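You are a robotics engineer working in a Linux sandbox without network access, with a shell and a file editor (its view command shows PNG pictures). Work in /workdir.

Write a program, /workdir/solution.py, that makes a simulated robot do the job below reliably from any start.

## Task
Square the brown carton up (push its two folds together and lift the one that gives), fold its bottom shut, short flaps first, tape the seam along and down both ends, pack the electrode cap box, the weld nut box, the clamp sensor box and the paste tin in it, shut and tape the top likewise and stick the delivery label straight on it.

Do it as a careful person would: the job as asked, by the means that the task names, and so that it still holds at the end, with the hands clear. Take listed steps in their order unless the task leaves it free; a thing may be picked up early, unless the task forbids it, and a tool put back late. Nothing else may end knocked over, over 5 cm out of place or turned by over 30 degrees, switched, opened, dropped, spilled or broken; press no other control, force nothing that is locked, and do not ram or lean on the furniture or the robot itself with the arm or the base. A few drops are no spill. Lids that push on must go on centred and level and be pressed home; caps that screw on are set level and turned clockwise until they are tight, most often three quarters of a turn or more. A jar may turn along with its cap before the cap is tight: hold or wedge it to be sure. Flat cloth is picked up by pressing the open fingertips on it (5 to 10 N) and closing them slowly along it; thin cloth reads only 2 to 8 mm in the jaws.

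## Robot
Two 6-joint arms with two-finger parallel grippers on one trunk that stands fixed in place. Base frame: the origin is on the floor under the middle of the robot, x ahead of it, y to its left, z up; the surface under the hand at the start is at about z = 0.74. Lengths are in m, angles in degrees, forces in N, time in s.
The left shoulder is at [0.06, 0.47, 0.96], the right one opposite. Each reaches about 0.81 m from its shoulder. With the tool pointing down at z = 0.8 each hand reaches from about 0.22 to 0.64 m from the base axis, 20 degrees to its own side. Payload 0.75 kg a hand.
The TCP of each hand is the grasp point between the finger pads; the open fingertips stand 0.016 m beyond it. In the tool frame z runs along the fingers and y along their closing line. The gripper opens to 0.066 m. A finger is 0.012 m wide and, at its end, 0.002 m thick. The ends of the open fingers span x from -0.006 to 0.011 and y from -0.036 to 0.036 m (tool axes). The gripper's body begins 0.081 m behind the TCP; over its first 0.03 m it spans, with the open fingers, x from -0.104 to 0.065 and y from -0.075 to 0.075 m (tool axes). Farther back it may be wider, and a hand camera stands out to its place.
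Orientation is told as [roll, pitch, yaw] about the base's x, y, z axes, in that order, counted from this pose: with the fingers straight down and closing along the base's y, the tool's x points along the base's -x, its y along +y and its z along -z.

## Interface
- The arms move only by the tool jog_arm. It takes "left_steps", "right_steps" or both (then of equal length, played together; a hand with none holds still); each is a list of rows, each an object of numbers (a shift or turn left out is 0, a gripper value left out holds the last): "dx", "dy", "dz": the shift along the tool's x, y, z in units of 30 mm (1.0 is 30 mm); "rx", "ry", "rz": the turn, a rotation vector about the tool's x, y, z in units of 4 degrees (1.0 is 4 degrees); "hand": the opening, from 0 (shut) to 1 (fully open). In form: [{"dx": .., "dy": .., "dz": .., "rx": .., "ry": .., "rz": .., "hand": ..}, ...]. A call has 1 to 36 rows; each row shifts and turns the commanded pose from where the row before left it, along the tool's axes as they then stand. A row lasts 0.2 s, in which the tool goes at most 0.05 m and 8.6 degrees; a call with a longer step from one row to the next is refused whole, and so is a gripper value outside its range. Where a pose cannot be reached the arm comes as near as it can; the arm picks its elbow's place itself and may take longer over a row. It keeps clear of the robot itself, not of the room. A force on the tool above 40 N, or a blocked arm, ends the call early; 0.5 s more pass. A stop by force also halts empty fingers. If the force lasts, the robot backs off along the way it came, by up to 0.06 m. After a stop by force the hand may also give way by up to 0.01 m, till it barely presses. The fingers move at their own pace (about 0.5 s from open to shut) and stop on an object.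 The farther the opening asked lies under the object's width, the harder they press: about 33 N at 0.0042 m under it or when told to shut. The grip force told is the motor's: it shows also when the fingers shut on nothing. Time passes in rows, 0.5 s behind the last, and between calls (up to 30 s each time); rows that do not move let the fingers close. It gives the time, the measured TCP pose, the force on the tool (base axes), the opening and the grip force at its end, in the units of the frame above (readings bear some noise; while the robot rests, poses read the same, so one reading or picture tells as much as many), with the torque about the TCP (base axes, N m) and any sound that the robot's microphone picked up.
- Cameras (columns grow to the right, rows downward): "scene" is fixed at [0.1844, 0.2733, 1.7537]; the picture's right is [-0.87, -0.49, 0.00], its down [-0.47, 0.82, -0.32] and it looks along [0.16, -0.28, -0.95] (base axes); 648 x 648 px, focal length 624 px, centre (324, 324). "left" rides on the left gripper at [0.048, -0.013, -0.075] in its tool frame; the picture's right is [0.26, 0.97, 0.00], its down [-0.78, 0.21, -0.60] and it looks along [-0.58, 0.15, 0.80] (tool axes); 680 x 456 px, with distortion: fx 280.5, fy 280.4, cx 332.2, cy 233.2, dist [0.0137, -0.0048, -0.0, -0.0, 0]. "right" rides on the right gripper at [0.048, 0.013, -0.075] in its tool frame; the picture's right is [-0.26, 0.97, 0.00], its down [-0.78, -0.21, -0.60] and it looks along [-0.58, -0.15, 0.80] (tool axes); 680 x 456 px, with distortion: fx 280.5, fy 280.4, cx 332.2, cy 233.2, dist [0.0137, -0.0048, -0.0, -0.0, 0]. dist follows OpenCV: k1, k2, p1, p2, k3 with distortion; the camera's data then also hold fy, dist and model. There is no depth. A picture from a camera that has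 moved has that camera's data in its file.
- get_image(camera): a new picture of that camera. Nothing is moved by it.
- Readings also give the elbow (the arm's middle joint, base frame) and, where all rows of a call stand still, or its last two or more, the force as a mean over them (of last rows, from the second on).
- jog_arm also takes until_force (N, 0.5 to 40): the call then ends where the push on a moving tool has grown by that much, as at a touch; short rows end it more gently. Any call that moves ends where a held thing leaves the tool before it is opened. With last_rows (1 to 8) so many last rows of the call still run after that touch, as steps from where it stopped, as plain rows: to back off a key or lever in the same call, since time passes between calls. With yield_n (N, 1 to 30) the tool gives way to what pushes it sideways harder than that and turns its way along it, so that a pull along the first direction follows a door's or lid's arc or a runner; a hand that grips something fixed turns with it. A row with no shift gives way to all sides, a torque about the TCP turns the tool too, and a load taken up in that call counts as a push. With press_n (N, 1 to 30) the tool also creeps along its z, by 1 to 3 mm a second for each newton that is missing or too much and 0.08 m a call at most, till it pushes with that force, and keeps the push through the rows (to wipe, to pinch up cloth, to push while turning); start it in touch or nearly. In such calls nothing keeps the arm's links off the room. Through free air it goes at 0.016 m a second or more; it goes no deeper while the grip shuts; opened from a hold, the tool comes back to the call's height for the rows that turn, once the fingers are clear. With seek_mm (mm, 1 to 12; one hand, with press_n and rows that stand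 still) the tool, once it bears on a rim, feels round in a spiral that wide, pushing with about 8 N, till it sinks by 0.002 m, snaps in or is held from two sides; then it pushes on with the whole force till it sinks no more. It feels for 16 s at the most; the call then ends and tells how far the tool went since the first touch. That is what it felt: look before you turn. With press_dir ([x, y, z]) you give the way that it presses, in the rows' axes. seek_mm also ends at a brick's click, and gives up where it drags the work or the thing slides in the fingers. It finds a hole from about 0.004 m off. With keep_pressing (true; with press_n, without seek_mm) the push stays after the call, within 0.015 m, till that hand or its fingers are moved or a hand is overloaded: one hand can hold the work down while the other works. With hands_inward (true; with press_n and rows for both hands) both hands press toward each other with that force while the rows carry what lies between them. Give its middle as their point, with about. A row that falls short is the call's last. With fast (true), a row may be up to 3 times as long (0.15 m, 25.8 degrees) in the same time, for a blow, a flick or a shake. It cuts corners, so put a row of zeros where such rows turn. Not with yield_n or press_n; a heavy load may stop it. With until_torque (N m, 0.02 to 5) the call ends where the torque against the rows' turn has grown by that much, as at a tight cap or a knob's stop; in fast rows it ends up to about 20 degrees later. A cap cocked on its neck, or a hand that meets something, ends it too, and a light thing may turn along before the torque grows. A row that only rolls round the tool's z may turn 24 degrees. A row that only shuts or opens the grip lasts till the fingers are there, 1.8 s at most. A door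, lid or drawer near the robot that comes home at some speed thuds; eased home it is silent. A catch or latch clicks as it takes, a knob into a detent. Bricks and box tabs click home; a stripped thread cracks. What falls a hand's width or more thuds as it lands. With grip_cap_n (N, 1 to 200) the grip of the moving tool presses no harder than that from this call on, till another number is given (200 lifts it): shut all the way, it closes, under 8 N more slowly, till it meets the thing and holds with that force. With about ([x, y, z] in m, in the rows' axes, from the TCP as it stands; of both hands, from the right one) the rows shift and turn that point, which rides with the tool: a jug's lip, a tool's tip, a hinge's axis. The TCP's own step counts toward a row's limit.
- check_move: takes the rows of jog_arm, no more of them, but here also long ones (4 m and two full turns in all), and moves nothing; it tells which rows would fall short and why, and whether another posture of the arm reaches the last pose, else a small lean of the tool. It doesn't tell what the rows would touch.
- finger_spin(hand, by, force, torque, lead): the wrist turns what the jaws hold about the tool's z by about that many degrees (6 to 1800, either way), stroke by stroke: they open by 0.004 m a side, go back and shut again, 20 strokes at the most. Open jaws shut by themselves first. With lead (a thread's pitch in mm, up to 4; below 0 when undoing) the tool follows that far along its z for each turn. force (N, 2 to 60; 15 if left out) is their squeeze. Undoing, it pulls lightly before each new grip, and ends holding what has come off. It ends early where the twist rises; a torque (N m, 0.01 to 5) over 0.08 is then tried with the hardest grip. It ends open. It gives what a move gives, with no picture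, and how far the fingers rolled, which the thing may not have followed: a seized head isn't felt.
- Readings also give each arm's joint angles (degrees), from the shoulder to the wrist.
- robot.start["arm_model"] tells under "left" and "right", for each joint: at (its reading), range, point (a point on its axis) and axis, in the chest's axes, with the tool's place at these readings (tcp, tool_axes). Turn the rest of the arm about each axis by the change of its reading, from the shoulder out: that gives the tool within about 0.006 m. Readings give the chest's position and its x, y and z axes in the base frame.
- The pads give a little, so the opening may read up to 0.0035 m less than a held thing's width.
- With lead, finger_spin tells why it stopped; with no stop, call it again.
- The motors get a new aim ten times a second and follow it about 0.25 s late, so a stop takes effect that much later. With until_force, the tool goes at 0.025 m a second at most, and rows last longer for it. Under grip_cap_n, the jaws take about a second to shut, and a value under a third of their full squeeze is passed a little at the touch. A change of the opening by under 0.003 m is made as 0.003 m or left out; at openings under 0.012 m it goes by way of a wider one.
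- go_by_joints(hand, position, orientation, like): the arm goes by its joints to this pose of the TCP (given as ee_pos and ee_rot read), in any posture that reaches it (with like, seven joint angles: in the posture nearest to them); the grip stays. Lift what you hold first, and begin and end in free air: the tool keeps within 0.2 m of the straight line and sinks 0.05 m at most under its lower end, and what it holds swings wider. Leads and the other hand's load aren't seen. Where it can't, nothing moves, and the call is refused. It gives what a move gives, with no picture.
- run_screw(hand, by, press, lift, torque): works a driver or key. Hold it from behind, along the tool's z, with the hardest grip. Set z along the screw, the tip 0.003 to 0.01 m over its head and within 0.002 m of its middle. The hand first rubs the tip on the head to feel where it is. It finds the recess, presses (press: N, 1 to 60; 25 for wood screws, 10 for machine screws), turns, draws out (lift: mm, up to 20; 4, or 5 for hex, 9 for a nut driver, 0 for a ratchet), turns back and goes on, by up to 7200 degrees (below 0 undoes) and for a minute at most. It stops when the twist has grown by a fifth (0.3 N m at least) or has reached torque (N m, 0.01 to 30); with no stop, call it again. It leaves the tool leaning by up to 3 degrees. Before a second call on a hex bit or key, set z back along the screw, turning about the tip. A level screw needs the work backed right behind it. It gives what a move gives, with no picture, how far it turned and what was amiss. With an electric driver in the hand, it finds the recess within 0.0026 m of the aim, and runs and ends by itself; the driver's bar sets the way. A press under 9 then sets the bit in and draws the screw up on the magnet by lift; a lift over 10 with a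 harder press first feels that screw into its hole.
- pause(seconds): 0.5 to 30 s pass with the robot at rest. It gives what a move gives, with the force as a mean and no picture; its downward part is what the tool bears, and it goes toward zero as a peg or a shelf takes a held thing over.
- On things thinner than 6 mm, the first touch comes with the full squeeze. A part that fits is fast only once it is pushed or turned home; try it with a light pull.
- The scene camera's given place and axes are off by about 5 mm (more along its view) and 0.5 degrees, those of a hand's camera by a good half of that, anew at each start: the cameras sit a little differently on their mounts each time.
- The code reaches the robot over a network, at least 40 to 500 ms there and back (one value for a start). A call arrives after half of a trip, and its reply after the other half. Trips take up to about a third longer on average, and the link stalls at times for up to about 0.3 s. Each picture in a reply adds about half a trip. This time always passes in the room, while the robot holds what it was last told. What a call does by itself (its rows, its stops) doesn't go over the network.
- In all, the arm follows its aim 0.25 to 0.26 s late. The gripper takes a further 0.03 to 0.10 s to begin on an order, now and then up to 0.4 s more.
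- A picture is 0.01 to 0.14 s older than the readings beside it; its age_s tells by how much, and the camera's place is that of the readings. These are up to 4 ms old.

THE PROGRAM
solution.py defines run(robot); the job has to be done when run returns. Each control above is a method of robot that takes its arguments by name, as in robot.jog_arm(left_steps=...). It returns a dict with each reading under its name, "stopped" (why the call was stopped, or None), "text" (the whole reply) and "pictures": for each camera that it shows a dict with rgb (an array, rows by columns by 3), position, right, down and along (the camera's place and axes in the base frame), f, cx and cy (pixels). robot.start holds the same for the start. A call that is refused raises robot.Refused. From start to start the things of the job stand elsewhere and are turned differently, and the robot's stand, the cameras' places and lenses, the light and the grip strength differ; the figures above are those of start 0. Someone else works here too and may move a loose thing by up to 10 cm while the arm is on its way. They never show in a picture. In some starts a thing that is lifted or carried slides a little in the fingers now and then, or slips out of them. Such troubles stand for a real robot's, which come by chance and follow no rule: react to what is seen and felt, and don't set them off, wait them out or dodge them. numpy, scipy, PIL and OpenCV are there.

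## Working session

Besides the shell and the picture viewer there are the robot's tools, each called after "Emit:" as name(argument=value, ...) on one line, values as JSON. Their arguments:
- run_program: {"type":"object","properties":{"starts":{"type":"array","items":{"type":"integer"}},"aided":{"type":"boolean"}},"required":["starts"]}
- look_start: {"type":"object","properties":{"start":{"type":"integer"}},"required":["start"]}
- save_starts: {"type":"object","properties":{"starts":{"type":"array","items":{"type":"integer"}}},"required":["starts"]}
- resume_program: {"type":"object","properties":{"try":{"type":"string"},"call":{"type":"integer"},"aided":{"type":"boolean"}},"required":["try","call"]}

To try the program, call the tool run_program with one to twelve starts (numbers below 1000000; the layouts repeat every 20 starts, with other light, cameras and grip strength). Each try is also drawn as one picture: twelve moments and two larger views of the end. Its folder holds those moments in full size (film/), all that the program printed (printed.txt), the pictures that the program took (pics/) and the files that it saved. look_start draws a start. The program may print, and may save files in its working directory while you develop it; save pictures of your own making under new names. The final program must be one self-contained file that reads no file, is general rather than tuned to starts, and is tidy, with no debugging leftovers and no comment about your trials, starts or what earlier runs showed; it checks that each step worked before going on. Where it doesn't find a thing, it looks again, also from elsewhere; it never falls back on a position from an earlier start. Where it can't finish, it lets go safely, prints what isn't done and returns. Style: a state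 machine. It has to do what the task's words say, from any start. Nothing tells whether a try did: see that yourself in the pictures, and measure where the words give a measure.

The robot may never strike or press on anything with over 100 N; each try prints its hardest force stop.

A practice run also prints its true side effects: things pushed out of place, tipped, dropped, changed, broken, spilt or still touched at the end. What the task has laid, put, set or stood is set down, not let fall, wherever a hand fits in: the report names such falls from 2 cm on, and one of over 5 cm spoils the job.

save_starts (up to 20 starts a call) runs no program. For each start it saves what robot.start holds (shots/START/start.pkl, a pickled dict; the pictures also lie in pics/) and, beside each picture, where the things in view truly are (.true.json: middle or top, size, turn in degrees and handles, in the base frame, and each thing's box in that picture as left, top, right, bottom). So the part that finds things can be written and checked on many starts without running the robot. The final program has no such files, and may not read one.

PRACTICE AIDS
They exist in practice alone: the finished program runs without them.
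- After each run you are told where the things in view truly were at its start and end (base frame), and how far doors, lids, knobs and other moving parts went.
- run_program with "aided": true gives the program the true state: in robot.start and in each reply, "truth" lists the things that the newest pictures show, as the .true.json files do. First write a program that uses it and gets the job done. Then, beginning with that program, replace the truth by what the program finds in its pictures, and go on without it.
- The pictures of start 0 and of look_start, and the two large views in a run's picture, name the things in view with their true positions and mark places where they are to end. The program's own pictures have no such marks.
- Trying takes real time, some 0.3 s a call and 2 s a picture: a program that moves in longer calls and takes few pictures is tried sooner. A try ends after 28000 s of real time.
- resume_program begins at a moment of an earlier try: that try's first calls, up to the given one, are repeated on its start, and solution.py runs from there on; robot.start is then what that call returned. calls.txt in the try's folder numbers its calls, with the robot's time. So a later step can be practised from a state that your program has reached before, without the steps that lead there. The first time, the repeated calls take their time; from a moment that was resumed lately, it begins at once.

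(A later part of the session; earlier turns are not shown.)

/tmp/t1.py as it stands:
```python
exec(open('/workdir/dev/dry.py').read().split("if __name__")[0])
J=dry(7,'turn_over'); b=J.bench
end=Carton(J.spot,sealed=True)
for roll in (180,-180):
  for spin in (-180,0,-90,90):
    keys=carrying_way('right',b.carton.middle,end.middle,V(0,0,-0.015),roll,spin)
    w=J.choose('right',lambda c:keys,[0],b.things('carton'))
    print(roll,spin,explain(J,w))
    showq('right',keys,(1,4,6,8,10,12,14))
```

```bash
cd /workdir; cat src/70_job.py
```

```text
# ---------------------------------------------------------------- the job

SURVEY = np.array([[56, 26, 78, -25, 60, 126], [44, 22, 81, -11, 56, -91], [73, 31, 92, -69, 67, -109], [66, -30, 118, -33, 70, -22],
                   [-36, 7, 134, 63, 90, -38], [-23, 12, 101, 63, 96, 27], [-27, -15, 150, 82, 60, 138]], float)
UNSEEN = [span((0.1, 0.8), (-0.8, 0.8), (TABLE, 0.83)), span((0.5, 0.85), (-0.7, 0.7), (TABLE, 0.88)),
          span((0.58, 0.85), (-0.7, 0.7), (TABLE, 1.03)), BACK_WALL]
WORK_SPOTS = [(x, y, yaw) for x in (0.375, 0.355) for yaw in (12, 16) for y in (-0.195, -0.175, -0.16, -0.21)]
RETRIES = 3
TAKE_UP = {"square": "clear", "fold_long": "fold_short", "fetch_gun": "check_tape", "tape": "check_tape", "return_gun": "check_tape",
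           "lay_label": "press_label"}
GUN_ASIDE = gun_resting((0.34, -0.66, 0))
ASIDE = sorted(((x, y) for x in np.arange(0.24, 0.5, 0.04) for y in np.arange(0.08, 0.5, 0.04)), key=lambda place: norm(place - vec(0.26, 0.1)))
BETWEEN_HANDS = sorted(((x, y) for x in np.arange(0.22, 0.33, 0.02) for y in np.arange(0, 0.1, 0.015)), key=lambda place: norm(place - vec(0.25, 0.04)))
UPRIGHT = [(0, 0)]
SLANTED = [(0, 0), (20, 0), (-20, 0), (40, 0), (-40, 0), (0, 15), (0, -15), (25, 15), (-25, 15), (25, -15), (-25, -15), (55, 0), (-55, 0)]


def held_gun(grip):
    return Load("tape gun", grip, 0.02, GUN_PARTS, GUN_MASS, GUN_CENTRE, ROLLER)


def held_item(item, grip):
    return Load(item, grip, item.size[1], [item.solid(Pose())], 0.1)


def held_label(grip):
    return Load("label", grip, 0, [span((LABEL_PINCH[0], LABEL_SIZE[0] / 2), (-0.038, 0.038), (-0.01, 0))])


class Job(Hands):
    """The state machine: each state looks, acts, and names the state that checks its work and goes on."""

    def __init__(self, robot):
        super().__init__(robot)
        self.to_do = ["square the carton up", "shut and tape the bottom", *(f"pack the {item}" for item in self.bench.items),
                      "shut and tape the top", "stick the label on straight"]
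        self.failures, self.failed_state, self.shifted = Counter(), None, Counter()
        self.spot = self.holding = self.gun_home = None
        self.pressing, self.fallen = None, []

    # ------------------------------------------------------------ getting ready

    def survey(self):
        """Look over the bench with both hands, calibrate arms and cameras, and find all things."""
        arms, bench, views = self.arms, self.bench, []
        arms.travel("left", PARK, UNSEEN)
        aside = vec(5, -3, 0, 0, -4, 25) * (0, 1, -1)[self.failures["survey"] % 3]
        for side in ("right", "left"):
            for q in SURVEY + aside:
                arms.travel(side, q, UNSEEN, margin=0.04)
                views.insert(0, bench.picture(side))
            arms.travel(side, PARK, UNSEEN)
        views.insert(0, bench.picture("scene"))
        spots = bench.calibrate(views)
        found = {"leaflet": bench.find_leaflet(spots), "carton": bench.find_flat_carton(views), "tape gun": bench.find_gun(views),
                 "label": bench.find_label(views), **{item.name: bench.find_item(item, views) for item in bench.items}}
        for name in found:
            if not found[name]:
                raise Failed(f"the {name} is not to be seen")
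        return "clear"

    def clear(self):
        """Move aside any item that lies where the carton or the hands have to go."""
        bench = self.bench
        self.spot = self.spot or self.choose_spot()
        needed = [span((-0.125, 0.3), (-0.16, 0.175), (0, 0.3)).moved(level((*self.spot[:2], TABLE), self.spot[2]))]
        if bench.carton.lying:
            ajar = bench.carton.opened(bench.carton.underside(), max(bench.carton.spread, 15))
            ways = self.opening_ways("items", "gun", carton=ajar) + self.opening_ways("items", "gun")
            squared = bench.carton.opened(ways[0].choice[0], 90)
            needed += bench.carton.solids() + bench.carton.opened(ways[0].choice[0], 135).solids()
            needed += [solid for way in ways for q in way.path or () for solid in self.arms[way.side].solids(q, 0)]
            with_gun = self.opening_ways("items"), self.opening_ways("items", carton=ajar), self.standing_ways(squared, "items")
            if not self.gun_home and min(right.merit for _, right in with_gun) < 0.4:
                self.take_gun()
                self.put_gun(GUN_ASIDE + min(0, bench.carton.place[1] + 0.24) * Y)
        needed = Crowd(needed)
        for item in sorted(self.loose_items(), key=lambda item: -item.pose.p[1]):
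            if needed.distance(item.solid().skin(0.015)) < 0.01 and self.shifted[item] < 3:
                self.shifted[item] += 1
                places = [place for place in ASIDE if needed.distance(drum((*place, TABLE + 0.02), 0.055, 0.04)) > 0.014]
                self.move_item(item, left=self.free_places(item, places), right=self.free_places(item, BETWEEN_HANDS))
                return "clear"
        return "square" if bench.carton.lying else "fold_short"

    def choose_spot(self):
        """The place for the carton at which both hands, the tape gun and the label reach all of it best."""
        fixed = self.bench.things("carton", "items", "gun")

        def merits(spot):
            for sealed in (True, False):
                shut = Carton(spot, sealed=sealed, flaps=[90] * 4)
                taping = self.taping(shut, GUN_GRIP, fixed)
                yield taping.merit
                yield self.steadying(shut, fixed, (taping.path or [])[-25:]).merit
                yield least_merit(self.short_flap_ways(Carton(spot, sealed=sealed), fixed))
                if sealed:
                    yield least_merit(self.label_ways(shut, "items"))

        best = (-np.inf, WORK_SPOTS[0])
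        for spot in WORK_SPOTS:
            worst = 1
            for merit in merits(spot):
                worst = min(worst, merit)
                if worst <= best[0]:
                    break
            best = max(best, (worst, spot), key=lambda option: option[0])
            if best[0] > 0.45:
                break
        return best[1]

    def loose_items(self):
        return [item for item in self.bench.items if item.pose]

    # ------------------------------------------------------------ the carton

    def look_at_carton(self):
        self.look_round("carton", self.bench.find_carton, self.bench.carton.middle.p, "left", "right")
        return self.bench.carton

    def approach_carton(self, plan):
        bench = self.bench
        find = bench.find_flat_carton if bench.carton.spread == FLAT else bench.find_carton
        return self.approach("carton", find, lambda: bench.carton.middle, plan)

    def opening_ways(self, *without, carton=None):
        carton, things = carton or self.bench.carton, self.bench.things("carton", *without)
        x, y, yaw = place_of(carton.underside())
        goals = [level((np.clip(x, 0.34, far), np.clip(y - 0.03, -0.24, aside), TABLE), np.clip(yaw, -5, 12))
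                 for aside in (-0.19, -0.21, -0.17) for far in (0.38, 0.35)]
        rise = (0.006, 0.005, 0.007)[self.failures["square"] % 3]

        def right_way(choice):
            return opening_way("right", carton, *choice, rise=rise) + ([] if carton.is_flat() else creasing_way(*choice))

        def ways(goal):
            places = (-0.01, -0.03, 0.015)
            left = [(goal, slant, along, lean) for lean in (40, 33) for slant in (0, 15, 30, -15) for along in places]
            right = [(goal, slant, along) for slant in (0, 15, 30, 40) for along in places]
            return [self.choose("left", lambda choice: opening_way("left", carton, *choice), left, things, good=0.6),
                    self.choose("right", right_way, right, things)]

        return first_good(map(ways, goals[:1] if carton.is_flat() else goals), least_merit, 0.6)

    def feel_table(self, way):
        """Lower a hand from just over the table till it is held up; gives its way, shifted to the height felt."""
        arm = self.arms[way.side]
        start = arm.goal
        if not self.arms.sink(way.side, 0.012, 0.002):
            raise Failed(f"the {way.side} hand does not meet the table")
        return way.moved(Pose(((arm.pose.p - start.p)[2] + SKIMMING) * Z))

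    def square(self):
        """Open the carton into a tube and crease it so that it stays square. A flat one is first only eased open."""
        arms, bench = self.arms, self.bench

        def slack():
            return norm(arms.left.pose(FINGERTIP) - arms.right.pose(FINGERTIP)) - norm(arms.left.goal(FINGERTIP) - arms.right.goal(FINGERTIP))

        left, right = self.approach_carton(self.opening_ways)
        flat, first_opening = bench.carton, len(left.stages) > 4
        self.follow(left, right)
        left, right = self.feel_table(left), self.feel_table(right) if first_opening else right
        back_down = {way.side: way.stages[0][::-1] for way in (left, right)}
        goal = flat.underside() if first_opening else left.choice[0]
        bench.expect(flat.opened(goal, 15 if first_opening else 90), flat, flat.opened(goal, 40))
        self.follow(left, right)
        squeezed = slack()
        self.follow(left, right)
        print('   slack %.1f'%(1000*(slack()-squeezed)))
        if slack() > squeezed + 0.007:
            arms.follow(**back_down)
            bench.expect(flat.opened(flat.underside(), FLAT), flat.opened(flat.underside(), 15))
            raise Failed("the fold does not give")
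        self.follow(left, right)
        if first_opening:
            arms.wait(8)
            self.follow(left, right)
            self.look_at_carton()
            if bench.carton.is_flat():
                raise Failed("the carton has fallen flat again")
            return "square"
        bench.expect(bench.carton, bench.carton.opened(bench.carton.underside(), 62), flat)
        self.follow(right)
        self.shift("left", vec(0, 0.03, 0.004))
        self.shift("left", vec(-0.02, 0.08, 0.1))
        self.follow(right)
        arms.wait(20)
        self.follow(right)
        return "stand"

    def carrying_ways(self, start, end, roll, contacts, *without):
        """Both hands' ways to carry the carton, rolling it by so much, till it stands as `end` does."""
        def ways(contact):
            spins = {"left": (70, 40, 0, 110, 180), "right": (-90, -80, -70, 90) if roll == 90 else (roll, 0)}
            return [self.choose(side, lambda spin: carrying_way(side, start.middle, end.middle, vec(*contact), roll, spin),
                                spins[side], self.bench.things("carton", *without)) for side in SIDES]

        return first_good(map(ways, contacts), least_merit, 0.6)

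    def standing_ways(self, carton, *without):
        return self.carrying_ways(carton, Carton(self.spot), 90, [(-0.02, 0, 0.025), (-0.02, 0, 0.04), (0, 0, 0.025)], *without)

    def carry(self, plan, end):
        both = self.approach_carton(plan)
        self.bench.expect(end, self.bench.carton)
        self.follow(*both)

    def stand(self):
        """Stand the squared carton on its top flaps, so that its bottom is up."""
        carton = self.look_at_carton()
        if not carton.lying:
            return "fold_short"
        if abs(carton.spread - 90) > 9:
            return self.note_failure("square", "the carton has sprung back")
        self.tick("square the carton up")
        self.carry(lambda: self.standing_ways(self.bench.carton), Carton(self.spot, spread=carton.spread))
        return "fold_short"

    def short_flap_ways(self, carton, things):
        return [self.choose(side, lambda bearing: short_flap_way(side, carton, SIDES[side] * bearing), (0, 5, 10, 15), things) for side in SIDES]

    def fold_short(self):
        """Fold both short flaps in and the front flap over them; the left hand stays there."""
        bench = self.bench
        carton = self.look_at_carton()
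        if carton.lying:
            return "stand"
        self.holding, right = self.approach_carton(lambda: self.short_flap_ways(bench.carton, bench.things("carton")))
        bench.expect(bench.carton.changed(flaps=(73, 89, carton.flaps[2], 92)), bench.carton)
        self.follow(self.holding, right)
        self.follow(right)
        self.look_round("carton", bench.find_carton, carton.middle.p, "right")
        if not bench.carton.short_flaps_in() or bench.carton.flaps[0] < 45:
            raise Failed("the short flaps have sprung up")
        return "fold_long"

    def fold_long(self):
        """Fold both long flaps down; the left hand stays on them."""
        arms, bench = self.arms, self.bench

        def approach(side, way, choices):
            return self.approach_carton(lambda: [self.choose(side, lambda choice: way(bench.carton, choice), choices, bench.things("carton"))])[0]

        back = approach("right", back_flap_way, (20, 10, 30))
        self.follow(back)
        arms.grip("right", 0)
        if not 0.001 < arms.right.width < 0.009:
            raise Failed("the right hand has missed the back flap")
        bench.expect(bench.carton.changed(flaps=(43, 89, 74, 89)))
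        self.follow(back)
        self.follow(self.holding)
        front = approach("left", front_flap_way, (42, 35, 50))
        bench.expect(*(bench.carton.changed(flaps=(front, 90, back, 90)) for front in (90, 43) for back in (90, 42)))
        for way in (front, back, front):
            self.follow(way)
        self.look_round("carton", bench.find_carton, bench.carton.middle.p, "right")
        if bench.carton.flaps.min() < 75:
            raise Failed("the long flaps are not shut")
        self.pressing = arms.left.key
        return "fetch_gun"

    def hold_shut(self):
        """Press on the long flaps again, which some tape keeps down already."""
        bench = self.bench
        self.follow(*self.approach_carton(lambda: [self.choose("left", lambda tilt: holding_way(bench.carton, tilt), (42, 35, 50), bench.things("carton"))]))
        self.pressing = self.arms.left.key
        return "fetch_gun"

    # ------------------------------------------------------------ taping

    def gun_way(self, gun, opening, grips):
        """The right hand's way down to the gun, or down with it; the jaws may meet its handle somewhat askew."""
        def way(choice):
            grip, twist = choice
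            return lowering_way(gun @ Pose(grip.p, turn(twist * Z) @ grip.R), opening, 0.08 if opening else 0.14)

        choices = [(grip, twist) for grip in grips for twist in (0, 5, -5, 10, -10, 15, -15, 20, -20)]
        return self.choose("right", way, choices, self.bench.things("gun"), good=0.35)

    def take_gun(self):
        arms, bench = self.arms, self.bench
        self.look_round("tape gun", bench.find_gun, bench.gun(0.05, 0, 0), "right")
        way, = self.approach("tape gun", bench.find_gun, lambda: bench.gun,
                             lambda: [self.gun_way(bench.gun, 0.046, (GUN_GRIP, GUN_GRIP_REVERSED))])
        self.follow(way)
        arms.grip("right", 0)
< truncated lines 290-348 >
...d in the hand")
        arms.right.load = held_gun(grip)
        self.enter(way)
        arms.sounds.clear()
        self.roll(way)
        self.roll(way)
        if not arms.sounds["rip"]:
            raise Failed("no tape comes off the roll")
        steady = self.steadying(carton, things, arms.right.line(arms.right.q, sum(way.stages, [])) or ())
        self.pressing = None
        self.shift("left", vec(0, 0.01, 0.03))
        self.enter(steady)
        self.follow(steady)
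        along = carton.pose.R[:, 1]
        way = way.moved(Pose(self.roll(way) @ along * along))
        self.roll(way)
        self.roll(way)
        self.shift("left", 0.04 * Z)
        return "return_gun"

    def return_gun(self):
        """Lay the gun aside while it is still needed, and back in its place after that."""
        self.put_gun(self.gun_home if self.bench.carton.sealed else GUN_ASIDE)
        return "check_tape"

    def check_tape(self):
        bench = self.bench
        carton = self.look_at_carton()
        if carton.flaps.min() < 80:
            return self.note_failure("fold_short", "the flaps have opened")
        for side, s in SIDES.items():
            self.watch(carton.pose(0, -s * HALF_LENGTH, 0.02), {side: carton.pose.R @ vec(0, -s * 0.2, 0.16)})
        bare = bench.untaped(bench.pictures("left", "right"))
        if bare:
            return self.note_failure("hold_shut", "there is no tape on the " + bare[0])
        self.tick("shut and tape the top" if carton.sealed else "shut and tape the bottom")
        return "peel_label" if carton.sealed else "turn_over"

    def turn_over(self):
        """Turn the carton onto its taped bottom."""
        if (self.look_at_carton() if self.bench.doubts else self.bench.carton).sealed:
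            return "pack"
        end = Carton(self.spot, spread=180 - self.bench.carton.spread, sealed=True)
        self.carry(lambda: self.carrying_ways(self.bench.carton, end, -180, [(0, 0, -0.015), (0, 0, -0.03), (0, 0, 0)]), end)
        return "pack"

    # ------------------------------------------------------------ the items

    def approach_item(self, item, plan):
        return self.approach(item.name, lambda views: self.bench.find_item(item, views), lambda: item.pose, plan)[0]

    def handling(self, side, item, tilts, onward):
        """The ways to take an item and to put it down, which `onward(side, load)` gives, for the grip that suits both."""
        things = self.bench.things(item)

        def ways(grip):
            taking = self.choose(side, lambda grip: lowering_way(item.pose @ grip, FULL_OPENING), [grip], things)
            return [taking, onward(side, held_item(item, grip)) if taking.merit > 0 else taking]

        grips = item.grips(tilts)
        first = sum(self.failures.values()) * (3 if item.round else 1) % len(grips)
        return first_good(map(ways, grips[first:] + grips[:first]), least_merit, 0.5)

    def take(self, item, plan):
        """Grip an item and lift it; gives the hand and its load."""
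        way = self.approach_item(item, lambda: plan()[:1])
        arm = self.arms[way.side]
        self.follow(way)
        self.arms.grip(way.side, 0)
        if abs(arm.width - item.size[1] + 0.002) > 0.0055:
            raise Failed(f"the {way.side} hand has missed the {item.name}")
        arm.load = held_item(item, way.choice)
        item.pose = None
        self.shift(way.side, 0.08 * Z)
        return way.side, arm.load

    def put(self, way):
        """Set the item in the hand down at the end of the way, and leave it."""
        arm = self.arms[way.side]
        item, opening = arm.load.thing, min(arm.load.width + 0.012, FULL_OPENING)
        back = [Key(key.pose, opening, pace=0.012) for key in way.stages[0][-2::-1]]
        self.enter(way)
        self.arms.follow(**{way.side: way.stages[0][:-1]})
        self.arms.sink(way.side, LAST_STRETCH + 0.003, 0.003)
        self.arms.grip(way.side, opening)
        item.pose, arm.load = item.resting(place_of(arm.goal @ arm.load.grip.inverse())), NOTHING
        self.arms.follow(**{way.side: back})

    def free_places(self, item, places, suits=lambda pose: True):
        """The item's poses at the first of the places that are free and suit."""
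        crowd = Crowd(self.bench.things(item) + FURNITURE[1:])
        poses = (item.resting((*place, yaw)) for place in places for yaw in range(0, 180, 30))
        return list(islice((pose for pose in poses if crowd.distance(item.solid(pose).skin(0.02)) > 0.025 and suits(pose)), 24))

    def setting(self, side, load, poses):
        flips = [pose @ level(0 * Z, flip) for pose in poses for flip in (0, 180)]
        return self.choose(side, lambda pose: lowering_way(pose @ load.grip, None), flips, self.bench.things(load.thing), holding=load)

    def move_item(self, item, **poses):
        """Move an item, with the left hand if it can, to one of the poses given for that hand."""
        def setting(side, load):
            return self.setting(side, load, poses[side])

        self.put(setting(*self.take(item, lambda: first_good((self.handling(side, item, SLANTED, setting) for side in SIDES), least_merit, 0.4))))

    def put_aside(self, side):
        """Set the item in a hand down on a free part of the table."""
        load = self.arms[side].load
        self.put(self.setting(side, load, self.free_places(load.thing, ASIDE if side == "left" else BETWEEN_HANDS)))

    def packing(self, side, load):
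        carton, item = self.bench.carton, load.thing
        choices = [(spin, lean) for lean in (5, 10, 0) for spin in np.arange(90, 450, 30 if item.round else 180)]
        return self.choose(side, lambda choice: packing_way(carton, item, load.grip, *choice), choices,
                           self.bench.things(item, "carton"), carton.changed(flaps=[-5] * 4).solids(), 0.5, load)

    def pack(self):
        """Put the next item into the carton; the left hand first brings it into the right one's reach if need be."""
        bench = self.bench
        if not self.loose_items():
            return "fold_short"
        if not self.look_at_carton().sealed:
            return self.note_failure("turn_over", "the carton is not on its bottom")
        item = min(self.loose_items(), key=lambda item: norm(item.pose.p - shoulder("right")))

        def plan():
            return self.handling("right", item, UPRIGHT, self.packing)

        def suits(pose):
            return self.choose("right", lambda grip: lowering_way(pose @ grip, FULL_OPENING), item.grips(UPRIGHT), bench.things(item)).merit > 0.5

        if plan()[0].merit < 0.4:
            poses = self.free_places(item, BETWEEN_HANDS, suits)
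            self.move_item(item, left=poses, right=poses)
        self.park("left")
        self.put(self.packing(*self.take(item, plan)))
        self.look_for(item)
        if item.pose:
            raise Failed(f"the {item} is not in the carton")
        return "pack"

    def look_for(self, item):
        """Find an item that has left the hand, and tick it off if it lies in the carton."""
        bench = self.bench
        if not bench.find_item(item, bench.pictures("right")):
            self.watch(item.pose.p, {"right": 0.33 * Z})
            if not bench.find_item(item, bench.pictures("right")):
                self.look_round(item.name, lambda views: bench.find_item(item, views), item.pose.p, "left", "right")
        if bench.carton.sealed and np.all(np.abs(bench.carton.pose.inverse()(item.pose.p)) < (HALF_WIDTH, HALF_LENGTH, HALF_HEIGHT)):
            item.pose = None
            self.tick(f"pack the {item}")

    # ------------------------------------------------------------ the label

    def laying(self, carton, grip, *without):
        return self.choose("left", lambda pitch: laying_way(carton.label_place(), grip, pitch), (30, 35, 40),
                           self.bench.things("carton", "label", *without), carton.solids(), holding=held_label(grip))

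    def label_ways(self, carton, *without):
        """The left hand's ways to peel the label off and to lay it on, for the pinch that suits both."""
        bench = self.bench
        things = bench.things("carton", "label", *without) + carton.solids()

        def ways(grip):
            peeling = self.choose("left", lambda pitch: peeling_way(bench.label, grip, pitch), (28, 35), things, good=0.1)
            return [peeling, self.laying(carton, grip, *without) if peeling.merit > 0 else peeling]

        grips = [label_grip(skew, flip) for skew in (0, -15, 15, -30, 30, -45) for flip in (1, -1)]
        return first_good(map(ways, grips), least_merit, 0.5)

    def peel_label(self):
        """Peel the label off its feeder with the left hand."""
        arms, bench = self.arms, self.bench
        way, = self.approach("label", bench.find_label, lambda: bench.label, lambda: self.label_ways(bench.carton)[:1])
        self.follow(way)
        arms.grip("left", 0)
        grip = tipped(bench.label, way.choice).inverse() @ arms.left.goal
        arms.left.load = held_label(grip)
        self.follow(way)
        return "lay_label"

    def dabbing(self, label, stations, opening):
        return self.choose("right", lambda choice: dabbing_way(label, stations, opening, *choice),
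                           [(tilt, spin) for tilt in (0, 10, 20, 30) for spin in (0, 180)],
                           self.bench.things("carton") + self.arms.left.solids()[:4])

    def lay_label(self):
        """See how the label sits in the hand, lay it on the carton, and hold it down while the left hand lets go."""
        arms, bench = self.arms, self.bench
        self.enter(self.laying(bench.carton, arms.left.load.grip))
        self.watch(bench.carton.label_place().p, {"right": vec(0, -0.12, 0.2)})
        views = bench.pictures("right")
        grip = bench.find_label_grip(views, arms.left.load.grip)
        arms.left.load = held_label(grip) if grip else NOTHING
        if not grip:
            return self.note_failure("peel_label", "the label is not in the hand")
        if not bench.find_carton(views):
            self.look_round("carton", bench.find_carton, bench.carton.middle.p, "right")
        laying = self.laying(bench.carton, grip)
        self.enter(laying)
        self.follow(laying)
        self.follow(laying)
        arms.left.load, bench.label = NOTHING, None
        holding = self.dabbing(bench.carton.label_place(), (0.045, 0.02, -0.005), 0.04)
        arms.travel("right", holding.path[0], bench.things(), 0.04)
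        for way in (holding, laying, holding):
            self.follow(way)
        return "press_label"

    def find_stuck_label(self):
        """The label's pose on the carton."""
        bench = self.bench
        for offset in (vec(0, -0.12, 0.2), vec(-0.1, -0.05, 0.25), vec(0.03, -0.2, 0.25)):
            self.watch(bench.carton.label_place().p, {"right": offset})
            views = bench.pictures("right")
            label = bench.find_carton(views) and bench.find_stuck_label(views, bench.carton.label_place())
            if label:
                return label
        raise Failed("the label is not to be seen on the carton")

    def press_label(self):
        """Press the label on all over, and see that it is straight."""
        bench = self.bench
        self.park("left")
        label = self.find_stuck_label()
        for opening in (0, 0.056):
            way = self.dabbing(label, np.linspace(0.049, -0.049, 8), opening)
            self.enter(way)
            self.follow(way)
            self.follow(way)
        slant = wrap(place_of(self.find_stuck_label())[2] - place_of(bench.carton.label_place())[2], 180)
        print('   label slant', slant)
        if abs(slant) < 6:
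            self.tick("stick the label on straight")
        return "tidy"

    def tidy(self):
        """See that the tape gun lies where it was, and take the hands away."""
        bench = self.bench
        for _ in range(3 if self.gun_home else 0):
            self.look_round("tape gun", bench.find_gun, bench.gun(0.05, 0, 0), "right")
            distance, angle = bench.gun.gap(self.gun_home)
            if distance < 0.025 and angle < 15:
                break
            self.take_gun()
            self.put_gun(self.gun_home)
        for side in SIDES:
            self.with_room(lambda: self.park(side))

    # ------------------------------------------------------------ running

    def tick(self, step):
        if step in self.to_do:
            self.to_do.remove(step)
            self.failures.clear()

    def note_failure(self, state, reason):
        print(f"{state}: {reason}")
        self.failures[state] += 1
        self.failed_state = self.failed_state if state == "recover" else state
        return "recover" if self.failures[state] <= RETRIES else "give_up"

    def free_hands(self):
        """Find out what the hands still hold, and take them out of what they touch; a hand that holds the flaps shut stays."""
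        arms = self.arms
        for side in SIDES:
            arm = arms[side]
            if arm.load is not NOTHING:
                with suppress(Failed):
                    arms.grip(side, 0)
                arms.wait(1.5)
            if arm.has_lost_load():
                self.bench.dropped(arm.load.thing, arm.pose @ arm.load.grip.inverse())
                self.fallen += [arm.load.thing] * isinstance(arm.load.thing, Item)
                arm.load = NOTHING
        for side in ("left", "right"):
            arm = arms[side]
            if arm.load is NOTHING and arm.opening in (0, None) and arm.width < 0.06:
                arms.grip(side, arm.width + 0.01)
        if self.pressing:
            arms.follow(left=[self.pressing])
        self.back_off("right")
        if not self.pressing:
            self.back_off("left")

    def recover(self):
        """After a failure, get the hands free and name the state that takes the job up again."""
        self.free_hands()
        for side in SIDES:
            if isinstance(self.arms[side].load.thing, Item):
                self.put_aside(side)
        while self.fallen:
            self.look_for(self.fallen.pop())
        if self.arms.left.load.thing == "label":
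            return "lay_label"
        if self.arms.right.load is not NOTHING:
            self.put_gun(GUN_ASIDE)
        return "fetch_gun" if self.pressing else TAKE_UP.get(self.failed_state, self.failed_state)

    def give_up(self):
        try:
            self.pressing = None
            self.recover()
            self.tidy()
        except Failed as failure:
            print(f"letting go: {failure}")

    def step(self, state):
        return getattr(self, state)()

    def run(self, state="survey"):
        while state:
            try:
                state = self.step(state)
            except Failed as failure:
                state = self.note_failure(state, failure)
        print("not done: " + ", ".join(self.to_do) if self.to_do else "done")


def run(robot):
    Job(robot).run()
```

```bash
cd /workdir; sed -n 285,352p src/70_job.py; cat src/65_hands.py
```

```text
        self.look_round("tape gun", bench.find_gun, bench.gun(0.05, 0, 0), "right")
        way, = self.approach("tape gun", bench.find_gun, lambda: bench.gun,
                             lambda: [self.gun_way(bench.gun, 0.046, (GUN_GRIP, GUN_GRIP_REVERSED))])
        self.follow(way)
        arms.grip("right", 0)
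        if not 0.014 < arms.right.width < 0.028:
            raise Failed("the right hand has missed the tape gun")
        self.gun_home, bench.gun, arms.right.load = self.gun_home or bench.gun, None, held_gun(way.choice[0])
        self.shift("right", 0.14 * Z)

    def put_gun(self, place):
        arms = self.arms
        grip = min((GUN_GRIP, GUN_GRIP_REVERSED), key=lambda grip: grip.gap(arms.right.load.grip)[1])
        way = self.gun_way(place, None, [grip])
        self.enter(way)
        self.follow(way)
        arms.grip("right", 0.046)
        self.bench.gun, arms.right.load = arms.right.goal @ grip.inverse(), NOTHING
        self.shift("right", 0.08 * Z)

    def fetch_gun(self):
        """Take the tape gun; if it can only be had the wrong way round, lay it where it can be taken properly."""
        self.take_gun()
        if self.arms.right.load.grip is GUN_GRIP:
            return "tape"
        self.put_gun(GUN_ASIDE)
        return "fetch_gun"

    def taping(self, carton, grip, things):
        """The gun's whole way over the carton."""
        return self.choose("right", lambda leans: taping_way(carton, grip, *leans),
                           [(near, far) for far in (60, 56, 52) for near in (-50, -58, -43)], things, holding=held_gun(grip))

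    def steadying(self, carton, things, gun_path):
        """The left hand's way to hold the carton while the right arm takes the gun along these joint angles."""
        gun = copy.copy(self.arms.right)
        gun.load = held_gun(GUN_GRIP) if gun.load is NOTHING else gun.load
        choices = [(across, bearing, tilt) for tilt in (74, 70) for bearing in (-30, -24, -37) for across in (0.066, 0.06)]
        return self.choose("left", lambda choice: steadying_way(carton, *choice), choices,
                           things + [solid for q in gun_path for solid in gun.solids(q, gun.load.width)])

    def roll(self, way):
        """The gun's next stage; gives how far from its goal the roller has come to rest."""
        gun = self.arms.right
        self.follow(way)
        miss = gun.pose(gun.load.point) - gun.goal(gun.load.point)
        if norm(miss) > 0.025:
            raise Failed("the tape gun has caught on the carton")
        return miss

    def tape(self):
        """Run a strip up the right end, along the seam and down the left end."""
        arms, bench = self.arms, self.bench
        things = bench.things("carton")
        self.enter(self.taping(bench.carton, GUN_GRIP, things))
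        views = bench.pictures("left", "right")
        if not bench.find_carton(views) or bench.carton.flaps.min() < 75:
            self.pressing = None
            raise Failed("the flaps are no longer held shut")
        carton = bench.carton = bench.carton.changed(flaps=[90] * 4)
        grip = bench.find_grip(views, GUN_GRIP)
        way = grip and self.taping(carton, grip, things)
        if not way or grip.gap(GUN_GRIP)[1] > 6 and way.merit < 0.4:
            raise Failed("the tape gun has slid in the hand")
        arms.right.load = held_gun(grip)
        self.enter(way)
        arms.sounds.clear()
        self.roll(way)


# ---------------------------------------------------------------- planning and looking

PARK = vec(-55, -42, 122, 0, 80, 0)


class Way:
    """A hand's keys in stages, with what was chosen for them, how well the arm gets through them, and its joint path."""

    def __init__(self, side, stages=(), choice=None, merit=-np.inf, path=None):
        self.side, self.stages, self.choice, self.merit, self.path = side, list(stages), choice, merit, path

    def moved(self, shift):
        stages = [[Key(shift @ key.pose, key.opening, shift.R @ key.push, key.pace) for key in stage] for stage in self.stages]
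        return Way(self.side, stages, self.choice, self.merit, self.path)


def first_good(options, merit=lambda option: option.merit, good=0.8):
    """The first option that is good enough, else the best one."""
    best = None
    for option in options:
        if best is None or merit(option) > merit(best):
            best = option
        if merit(best) > good:
            break
    return best


def least_merit(ways):
    return min(way.merit for way in ways)


class Hands:
    """Chooses the hands' ways among the things on the bench, and takes hands and cameras where they are needed."""

    def __init__(self, robot):
        self.arms = Arms(robot)
        self.bench = Bench(robot, self.arms)

    def choose(self, side, make, choices, clear, touched=(), good=0.8, holding=None):
        """The way `make(choice)` for the first of the choices that the arm manages well, else for the best.

        `holding` tells what the hand will hold by then, if not what it holds now.
        """
        clear, touched = Crowd(clear), Crowd(list(touched) + FURNITURE)
        arm, best = copy.copy(self.arms[side]), Way(side)
        if holding:
            arm.load, arm.width = holding, holding.width
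        for choice in choices:
            stages = make(choice)
            merit, path = arm.rehearse(sum(stages, []), clear, touched, best.merit)
            if merit > best.merit:
                best = Way(side, stages, choice, merit, path)
            if merit > good:
                break
        return best

    def with_room(self, move):
        """Make a free move; if it finds no way, park the idle hands and try again."""
        try:
            move()
        except NoWay:
            for side in ("left", "right", "left"):
                if self.arms[side].idle():
                    with suppress(NoWay):
                        self.park(side)
            move()

    def enter(self, *ways):
        """Take the hands to where their ways begin."""
        def move():
            for way in ways:
                arm, second = self.arms[way.side], self.arms[other(way.side)]
                crowd = Crowd(second.solids())
                if len(ways) == 1 and second.idle() and min(arm.clearance(q, crowd, arm.width) for q in way.path) < 0.012:
                    self.park(second.side)
                self.arms.travel(way.side, way.path[0], self.bench.things(), way.stages[0][0].opening)

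        for way in ways:
            if way.merit < 0:
                raise Failed(f"the {way.side} hand cannot get at its work")
        self.with_room(move)

    def follow(self, *ways):
        """Go through the next stage of each way, in step."""
        self.arms.follow(**{way.side: way.stages.pop(0) for way in ways})

    def shift(self, side, shift, opening=None):
        """Move a hand straight by so much, no longer pushing."""
        goal = self.arms[side].goal
        self.arms.follow(**{side: [Key(goal), Key(goal + shift, opening, pace=0.012)]})

    def back_off(self, side):
        """Take a hand out of whatever it may touch, in short straight steps."""
        arm = self.arms[side]
        crowd = Crowd(self.bench.things() + FURNITURE + self.arms[other(side)].solids())

        def merit(direction):
            path = arm.line(arm.q, [Key(arm.goal + length * direction) for length in (0.01, 0.025, 0.04)])
            if not path or min(map(comfort, path)) < min(0, comfort(arm.q)):
                return -np.inf
            return np.mean([arm.clearance(q, crowd, arm.width) for q in path]) + 0.006 * direction @ natural

        for _ in range(4):
            natural = -arm.goal.R[:, 2] if arm.load is NOTHING else Z
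            directions = [unit(natural + aside) for aside in (0 * Z, Z, -X, Y, -Y, 2 * Y, -2 * Y, X)]
            if arm.clearance(arm.q, crowd, arm.width) < 0.025 and merit(max(directions, key=merit)) > -np.inf:
                self.shift(side, 0.04 * max(directions, key=merit))

    def watch(self, target, offsets):
        self.with_room(lambda: [self.aim(side, target, offset) for side, offset in offsets.items()])

    def aim(self, side, target, offset):
        """Take a hand's camera to about `offset` from the target, with the target clear of the fingers."""
        arm, things = self.arms[side], self.bench.things()
        crowd = Crowd(things + FURNITURE + self.arms[other(side)].solids())
        toward = unit((shoulder(side) - target - offset) * (1, 1, 0))
        options = []
        for detour in (0 * Z, 0.06 * Z, 0.06 * toward, 0.06 * toward + 0.07 * Z, 0.14 * toward, 0.14 * toward + 0.1 * Z, 0.24 * toward):
            eye = target + offset + detour
            for roll in range(0, 360, 15):
                camera = Pose(eye, axes_zx(target - eye, vec(1, 0.2, 0.1)) @ turn(roll * Z) @ turn(-20 * X))
                q = arm.reach(camera @ CAMERA_ON_TOOL[side].inverse())
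                if q is not None and comfort(q) > 0.6:
                    options.append((norm((q - arm.q) * (1, 1, 1, 0.6, 0.6, 0.4)) + 1000 * norm(detour), q))
        for _, q in sorted(options, key=lambda option: option[0]):
            if arm.clearance(q, crowd, FULL_OPENING) > 0.035:
                return self.arms.travel(side, q, things, FULL_OPENING if arm.load is NOTHING else None)
        self.park(side)

    def park(self, side):
        if np.abs(self.arms[side].q - PARK).max() > 5:
            self.arms.travel(side, PARK, self.bench.things(), FULL_OPENING if self.arms[side].load is NOTHING else None)

    def look_round(self, name, find, target, *sides):
        """Find a thing near the target with the scene camera and these hands' cameras, from one place after another."""
        for bearing, distance, height in ((0, 0.28, 0.22), (30, 0.2, 0.3), (-30, 0.3, 0.28)):
            self.watch(target, {side: turn(SIDES[side] * (bearing - 100) * Z) @ vec(distance, 0, height) for side in sides})
            if find(self.bench.pictures(*sides)):
                return
        raise Failed(f"the {name} is not to be seen")

    def approach(self, name, find, where, plan):
        """Take the hands to the ways that `plan` gives, and give these once the thing is seen to be still there."""
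        confirmed = False
        for _ in range(4):
            ways, before = plan(), where()
            sides = [way.side for way in ways]
            self.enter(*ways)
            seen = find(self.bench.pictures(*sides))
            if confirmed and not seen:
                return ways
            if not seen:
                self.look_round(name, find, before.p, *sides)
            distance, angle = before.gap(where())
            confirmed = distance < 0.012 and angle < 6
            if confirmed and seen:
                return [way.moved(where() @ before.inverse()) for way in ways]
        raise Failed(f"the {name} does not stay in its place")
```

```bash
cd /workdir; cat src/60_bench.py
```

```text
# ---------------------------------------------------------------- what lies on the bench

class Bench:
    """What the cameras have shown of the things on the table."""

    def __init__(self, robot, arms):
        self.robot, self.arms = robot, arms
        self.errors, self.tones = {}, {}
        self.carton = self.gun = self.label = None
        self.items = packing_list()
        self.fixtures, self.feeder, self.doubts = [BACK_WALL], [], []

    def picture(self, camera):
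        picture = self.robot.get_image(camera=camera)["pictures"][camera]
        view = View(camera, picture, self.arms[camera].angles if camera in SIDES else None)
        if self.errors:
            view.correct(self.errors[camera])
            view.table = self.tones[camera]
        return view

    def pictures(self, *cameras):
        return [self.picture(camera) for camera in ("scene", *cameras)]

    def calibrate(self, views):
        """Find the errors of the arms and cameras from overlapping views. Gives the landmarks seen."""
        places, sightings = landmarks(views)
        if len(places) < 100:
            raise Failed("the pictures have too little in common")
        errors, places, agreeing = adjust(views, places, sightings)
        self.errors = dict(zip(CAMERAS, errors))
        for camera in CAMERAS:
            own = [view for view in views if view.camera == camera]
            self.tones[camera] = table_tone(own)
            for view in own:
                view.table = self.tones[camera]
        for side in SIDES:
            self.arms[side].recalibrate(self.errors[side][:6], self.errors[side][6:9])
        return places[~np.isnan(places[:, 0])]

    def things(self, *without):
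        """The solids of all that stands on the table."""
        solids = self.fixtures + self.feeder
        if "items" not in without:
            solids += [item.solid() for item in self.items if item.pose and item not in without]
        if self.carton and "carton" not in without:
            solids += self.carton.solids()
        if self.gun and "gun" not in without:
            solids += [part.moved(self.gun) for part in GUN_PARTS]
        if self.label and "label" not in without:
            solids.append(Solid(self.label, LABEL_SIZE))
        return solids

    def dropped(self, thing, pose):
        """Note that a thing has fallen from a pose, and is to be looked for under it."""
        if isinstance(thing, Item):
            thing.pose = thing.resting(place_of(pose))
        else:
            self.gun = gun_resting(place_of(pose))

    def find_leaflet(self, spots):
        """The leaning leaflet, as the plane on which most of the high landmarks lie."""
        spots = spots[(spots[:, 2] > TABLE + 0.09) & (spots[:, 2] < TABLE + 0.28) & (spots[:, 0] > 0.4) & (spots[:, 1] < 0.15)]
        best = (0, None, None)
        for yaw in range(-30, 31, 2):
            R = turn(yaw * Z) @ turn(LEAFLET_LEAN * Y)
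            local = (spots - TABLE * Z) @ R
            near = np.abs(local[:, 0] - local[:, :1]) < 0.005
            if len(spots) and near.sum(1).max() > best[0]:
                best = (near.sum(1).max(), R, local[near[near.sum(1).argmax()]])
        count, R, local = best
        if count < 15:
            return False
        depth, (low, high) = np.median(local[:, 0]), np.percentile(local[:, 1], (2, 98))
        slack = max(LEAFLET_WIDTH - (high - low), 0.02) * 0.6
        foot = Pose(TABLE * Z + level((0, 0, 0), heading(R[:, 0]))(depth / cosd(LEAFLET_LEAN) * X), R)
        self.fixtures.append(span((0, 0.2), (low - slack, high + slack), (0, LEAFLET_HEIGHT)).moved(foot))
        return True

    def find_item(self, item, views):
        place = locate(views, "white", item.label, place_of(item.pose), [0] if item.round else range(0, 180, 10), 0.1, item.colour)
        if place is not None:
            item.pose = item.resting(place)
        return place is not None

    def find_gun(self, views):
        place = locate(views, "red", lambda place: gun_pieces(gun_resting(place)), place_of(self.gun), range(0, 360, 8), 0.5, reach=0.012)
        if place is not None:
            self.gun = gun_resting(place)
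        return place is not None

    def find_label(self, views):
        place = locate(views, "white", lambda place: [Solid(label_resting(place), LABEL_SIZE).corners()], place_of(self.label),
                       range(-90, 90, 6), 0.6)
        if place is not None:
            self.label = label_resting(place)
            self.feeder = [FEEDER.moved(self.label)]
        return place is not None

    def find_flat_carton(self, views):
        flat = Carton((0, 0, 0), lying=True, spread=FLAT)
        place = locate(views, "card", lambda place: flat.changed(place=place).pieces(), self.carton and self.carton.place,
                       range(-60, 61, 4), 0.5, reach=0.012)
        if place is not None:
            self.carton = flat.changed(place=place)
        return place is not None

    def expect(self, carton, *otherwise):
        """Note how the carton should be after a move, and how else it may be till it is seen again."""
        self.carton, self.doubts = carton, list(otherwise)

    def find_carton(self, views):
        """Fit each shape that the carton may have, and keep the one that covers most card and least else."""
        def fitted(carton, place):
            def shaped(values):
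                return carton.changed(place=values[:3], spread=values[3], flaps=values[4:])

            doubt = [0.01, 0.01, 4, 0.5 if carton.sealed else 6] + [0.1 if carton.lying else 6] * 4
            values, shares = fit(views, "card", lambda values: shaped(values).pieces(), [*place, carton.spread, *carton.flaps], doubt, 0.02)
            return np.sort(shares)[-2:].mean(), shaped(values)

        def searched(carton):
            yaws = carton.place[2] + np.arange(-40, 41, 5)
            place, _ = search(views[0], "card", lambda place: carton.changed(place=place).pieces(), carton.place, 0.16, yaws, cell=0.004)
            return carton.place if place is None else place

        guesses = [self.carton] + self.doubts
        found = [fitted(guess, guess.place) for guess in guesses]
        if max(share for share, _ in found) < 0.85:
            found += [fitted(guess, searched(guess)) for guess in guesses]
        share, carton = max(found, key=lambda option: sum(coverage(view, "card", option[1].pieces()) for view in views))
        if share > 0.6:
            self.expect(carton)
        return share > 0.6

    def find_grip(self, views, grip):
        """The right tool's pose in the axes of the gun that it holds, which was `grip`; None if the views do not show it."""
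        def shifted(values):
            return grip @ Pose(values[:3], turn(values[3:]))

        def pieces(values):
            return gun_pieces(self.arms.right.pose @ shifted(values).inverse(), True)

        found = [fit(views, "gun", pieces, (0, 0, 0, 0, droop, 0), (0.005, 0.002, 0.003, 1, 5, 1.5), 0.02) for droop in (0, 14, 28, 42)]
        values, shares = max(found, key=lambda option: sum(coverage(view, "gun", pieces(option[0])) for view in views))
        return shifted(values) if shares.max() > 0.6 else None

    def find_label_grip(self, views, grip):
        """The left tool's pose in the axes of the label that it holds, which was `grip`; None if the views do not show it."""
        def slid(values):
            return Pose(LABEL_PINCH + (*values[:2], 0), turn(values[2] * Z)) @ Pose(-LABEL_PINCH)

        def pieces(values):
            label = tipped(self.arms.left.pose @ grip.inverse() @ slid(values), values[3]) @ Pose(R=turn(values[4] * X))
            return [Solid(label, LABEL_SIZE).corners()]

        found = [fit(views, "white", pieces, (0, 0, twist, 3, 0), (0.006, 0.006, 8, 8, 3)) for twist in (0, -15, 15, -30, 30)]
        values, shares = max(found, key=lambda option: sum(coverage(view, "white", pieces(option[0])) for view in views))
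        print('   label in hand', values, shares)
        return slid(values).inverse() @ grip if shares.max() > 0.6 else None

    def find_stuck_label(self, views, place):
        """The pose of the label that was laid at `place` on the carton, or None."""
        found = locate(views, "white", lambda spot: [Solid(level((*spot[:2], place.p[2]), spot[2]), LABEL_SIZE).corners()],
                       place_of(place), range(0, 180, 6), 0.6)
        return None if found is None else level((*found[:2], place.p[2]), wrap(found[2] - heading(place.R[:, 0]), 180) + heading(place.R[:, 0]))

    def untaped(self, views):
        """The parts of the seam and the end walls that, in all views which face them, look like the card beside them."""
        def contrast(view, point, normal):
            spots = self.carton.pose(point + np.outer(np.r_[-0.012:0.0121:0.004, -0.06:-0.039:0.005, 0.04:0.061:0.005], X))
            pixels = view.pixels(spots)
            if not view.shows(pixels).all() or unit(view.pose.p - spots[0]) @ self.carton.pose.R @ normal < 0.2:
                return 0
            strip, *flanks = (np.median(part, 0) for part in np.split(sample(tones(view), pixels[None])[0], (7, 12)))
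            return min(norm((strip - flank) * (1, 1, 0.4)) for flank in flanks)

        stations = {"seam": [(vec(0, y, HALF_HEIGHT), Z) for y in np.linspace(-0.105, 0.105, 8)],
                    **{side + " end": [(vec(0, -s * HALF_LENGTH, HALF_HEIGHT - depth), -s * Y) for depth in (0.015, 0.035)]
                       for side, s in SIDES.items()}}
        print({part: [[round(contrast(view, *station),2) for view in views] for station in stations[part]] for part in stations})
        return [part for part in stations if any(max(contrast(view, *station) for view in views) < 0.12 for station in stations[part])]
```

```bash
cd /workdir; cat dev/harness.py; cat dev/t3.py; ls runs/102_start13 | head -50; grep -n "tape" runs/102_start13/log.txt | head -40 | cut -c1-220
```

```text
# ======== development harness
import sys
TRACE={}; OUT=sys.stdout
import pickle, sys, types, traceback, time, glob, os
np.set_printoptions(precision=3, suppress=True, linewidth=200)
def mm(v): return str(np.round(np.asarray(v)*1000).astype(int).tolist()).replace(' ','')
def dg(v): return str(np.round(np.asarray(v)).astype(int).tolist()).replace(' ','')
def pl(p): return '(%d,%d,%.1f)'%(round(p[0]*1000),round(p[1]*1000),p[2])
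class Proxy:
    def __init__(s, robot): s.r=robot; s.n=0; s.t=0; s.Refused=robot.Refused; s.start=robot.start; s.truth={}; s.last=None; s.pics=0
    def __getattr__(s, name):
        f=getattr(s.r,name)
        def call(**k):
            s.n+=1
            r=f(**k); s.last=r if 'left_wrist_force' in r else s.last; s.t=r.get('time',s.t)
            if name=='get_image': s.pics+=1
            for t in r.get('truth') or []: s.truth[t['name']]=t
            if r.get('stopped'): print('   STOP #%d t%d'%(s.n,s.t),r['stopped'],'F',dg(r['left_wrist_force']),dg(r['right_wrist_force']))
            for l in r['text'].split('\n'):
                if 'heard' in l or 'short' in l or 'left the' in l or 'slid' in l: print('   NOTE #%d t%d'%(s.n,s.t),l[:200])
            return r
        return call
def true_carton(T):
    try:
        w=[np.array(T[n]['centre']) for n in ('brown carton','brown carton back wall','brown carton left wall')]
    except KeyError: return '?'
    c=(w[0]+w[1])/2; d=w[2]-c
    s='%s z%d'%(pl([c[0],c[1],heading(d)-90]),c[2]*1000)
    s+=' sp%s'%T['brown carton left wall'].get('now')
    for e in ('bottom','top'):
        a=[T.get('brown carton %s %s flap'%(n,e),{}).get('now') or 0 for n in WALLS]
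        if max(np.abs(a))>2: s+=' %s%s'%(e[0],dg(a))
    return s.replace(', ',',')
def hook(J,P):
    b=J.bench
    def wrapf(name,show):
        f=getattr(Bench,name)
        def g(self,*a):
            if name in ('find_carton','find_grip','find_gun') and len(a[0])<5:
                vs=[copy.copy(v) for v in a[0]]
                for v in vs: v.maps={}; v.rgb=cv2.imencode('.png',v.rgb)[1]
                pickle.dump((vs,self.carton,self.doubts,dict(P.truth),{n:(self.arms[n].pose,self.arms[n].solids()) for n in SIDES},self.gun),open('%s_%d.pkl'%(name[5:],P.n),'wb'))
            r=f(self,*a)
            try: print('   #%d t%d %s %s %s'%(P.n,P.t,name[5:],'ok' if r else 'NO',show(r,*a)))
            except Exception as e: print('   log',name,repr(e))
            return r
        setattr(Bench,name,g)
    def tr(n):
        t=P.truth.get(n)
        return '' if not t else '| %s %s'%(mm(t['centre']),t.get('yaw'))
    def sc(r,*a):
        c=b.carton; return '%s sp%.0f %s'%(pl(c.place),c.spread,dg(c.flaps))+(' | '+true_carton(P.truth) if P.truth else '')
    wrapf('find_carton',sc); wrapf('find_flat_carton',sc)
    wrapf('find_item',lambda r,it,v:'%s %s %s'%(it.name[:5],pl(place_of(it.pose)),tr(it.name)))
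    wrapf('find_gun',lambda r,v:'%s %s'%(pl(place_of(b.gun)),str(P.truth.get('red tape gun',{}).get('handles',''))[:150]))
    wrapf('find_label',lambda r,v:'%s %s'%(pl(place_of(b.label)),tr('delivery label')))
    wrapf('find_grip',lambda r,v,g:'%s %s'%(mm((g.inverse()@r).p),rotvec((g.inverse()@r).R).round(1)))
    en=Hands.enter
    def enter(self,*ways):
        print('   #%d enter'%P.n,*['%s %.1f %s'%(w.side[0],w.merit,short(w.choice)) for w in ways]); en(self,*ways)
    Hands.enter=enter
def trace(J,P,every=1,cams=('scene',)):
    fo=Arms.follow
    def follow(self,**tr):
        n=len(next(iter(tr.values())))
        for i in range(0,n,every):
            fo(self,**{s:k[i:i+every] for s,k in tr.items()}); snap(J,*cams)
            print('     #%d k%d'%(P.n,min(i+every,n)-1),*['%s%s e%s F%s w%.1f'%(s[0],mm(self[s].pose.p),mm(self[s].pose.p-self[s].goal.p),dg(P.last[s+'_wrist_force']),self[s].width*1000) for s in tr],true_carton(P.truth))
    Arms.follow=follow
    return lambda: setattr(Arms,'follow',fo)
def short(c):
    if isinstance(c,Pose): return 'P'+mm(c.p)+dg(to_euler(c.R))
    if isinstance(c,(tuple,list)): return '('+','.join(map(short,c))+')'
    return '%.3g'%c if isinstance(c,(float,int,np.number)) else str(c)
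def register():
    m=types.ModuleType('sol'); m.__dict__.update(globals()); sys.modules['sol']=m
    for v in list(globals().values()):
        if isinstance(v,type) and v.__module__==Pose.__module__ and v is not Pose: v.__module__='sol'
    Pose.__module__='sol'
def save(J,P,state):
    J.robot=J.arms.robot=J.bench.robot=None
    pickle.dump((J,P.n,state),open('state_%d.pkl'%P.n,'wb'))
    J.robot=J.arms.robot=J.bench.robot=P
def snap(J,*cams):
    for c in cams or ('scene',): J.bench.robot.get_image(camera=c)
def run(robot):
    sys.stdout=open('log.txt','w',buffering=1)
    register(); P=Proxy(robot); state='survey'
    if RESUME:
        J,P.n,state=pickle.load(open('/workdir/runs/%s/state_%d.pkl'%RESUME[:2],'rb'))
        J.robot=J.arms.robot=J.bench.robot=P; J.arms.note(robot.start)
        for k,v in Job(P).__dict__.items(): J.__dict__.setdefault(k,v)
        J.arms.__dict__.setdefault('sounds',Counter())
        for s in SIDES: J.arms[s].__dict__.setdefault('adrift',False)
        if len(RESUME)>2: state=RESUME[2]
    else: J=Job(P); J.robot=P
    hook(J,P); step=Job.step; t0=time.process_time()
    def stepped(self,state):
        print('#%d t%d cpu%d pic%d == %s'%(P.n,P.t,time.process_time()-t0,P.pics,state)); save(self,P,state)
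        if state in UNTIL and (not RESUME or P.n>RESUME[1]): raise SystemExit
        undo=trace(self,P,*TRACE[state]) if state in TRACE else lambda:0
        try:
            r=step(self,state); undo(); return r
        except (Failed,robot.Refused) as e:
            print('   FAILED #%d'%P.n,e,[f.name for f in traceback.extract_tb(e.__traceback__)][2:])
            if not RECOVER: snap(self,'scene','left','right'); print(true_carton(P.truth)); raise SystemExit
            raise
    Job.step=stepped
    try: J.run(state)
    except SystemExit: pass
    except Exception: traceback.print_exc(file=sys.stdout)
    print('end #%d t%d cpu%d'%(P.n,P.t,time.process_time()-t0)); sys.stdout=OUT
exec(open('/workdir/dev/t1.py').read().split("if __name__")[0])
def load(f):
    vs,c,d,T,arms,gun=pickle.load(open(f,'rb'))
    for v in vs: v.rgb=cv2.imdecode(v.rgb,1)
    b=Bench(None,None); b.carton,b.doubts,b.gun=c,d,gun
    return b,vs,T,arms
if __name__=='__main__':
  for f in sys.argv[1:]:
    b,vs,T,arms=load(f); c=b.carton
    ok=b.find_carton(vs); print(f.split('/')[-2][4:],ok,np.round((b.carton.place-c.place)*(1000,1000,1),1),b.carton.flaps.round())
calls.txt
carton_125.pkl
carton_130.pkl
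carton_155.pkl
carton_162.pkl
carton_172.pkl
carton_177.pkl
carton_187.pkl
carton_190.pkl
carton_201.pkl
carton_210.pkl
carton_225.pkl
carton_250.pkl
carton_275.pkl
carton_300.pkl
film
film.png
grip_225.pkl
grip_250.pkl
grip_275.pkl
grip_300.pkl
gun_213.pkl
gun_216.pkl
gun_238.pkl
gun_241.pkl
gun_263.pkl
gun_266.pkl
gun_288.pkl
gun_291.pkl
gun_313.pkl
gun_316.pkl
gun_319.pkl
gun_329.pkl
gun_37.pkl
gun_40.pkl
log.txt
pics
printed.txt
solution.py
state_0.pkl
state_100.pkl
state_125.pkl
state_150.pkl
state_165.pkl
state_187.pkl
state_210.pkl
state_219.pkl
state_225.pkl
state_235.pkl
state_244.pkl
86:#219 t452 cpu20 pic85 == tape
90:   FAILED #225 the tape gun has slid in the hand ['tape']
91:tape: the tape gun has slid in the hand
98:#244 t506 cpu21 pic92 == tape
102:   FAILED #250 the tape gun has slid in the hand ['tape']
103:tape: the tape gun has slid in the hand
110:#269 t559 cpu23 pic99 == tape
114:   FAILED #275 the tape gun has slid in the hand ['tape']
115:tape: the tape gun has slid in the hand
122:#294 t612 cpu24 pic106 == tape
126:   FAILED #300 the tape gun has slid in the hand ['tape']
127:tape: the tape gun has slid in the hand
136:not done: shut and tape the bottom, pack the electrode cap box, pack the weld nut box, pack the clamp sensor box, pack the paste tin, shut and tape the top, stick the label on straight
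```

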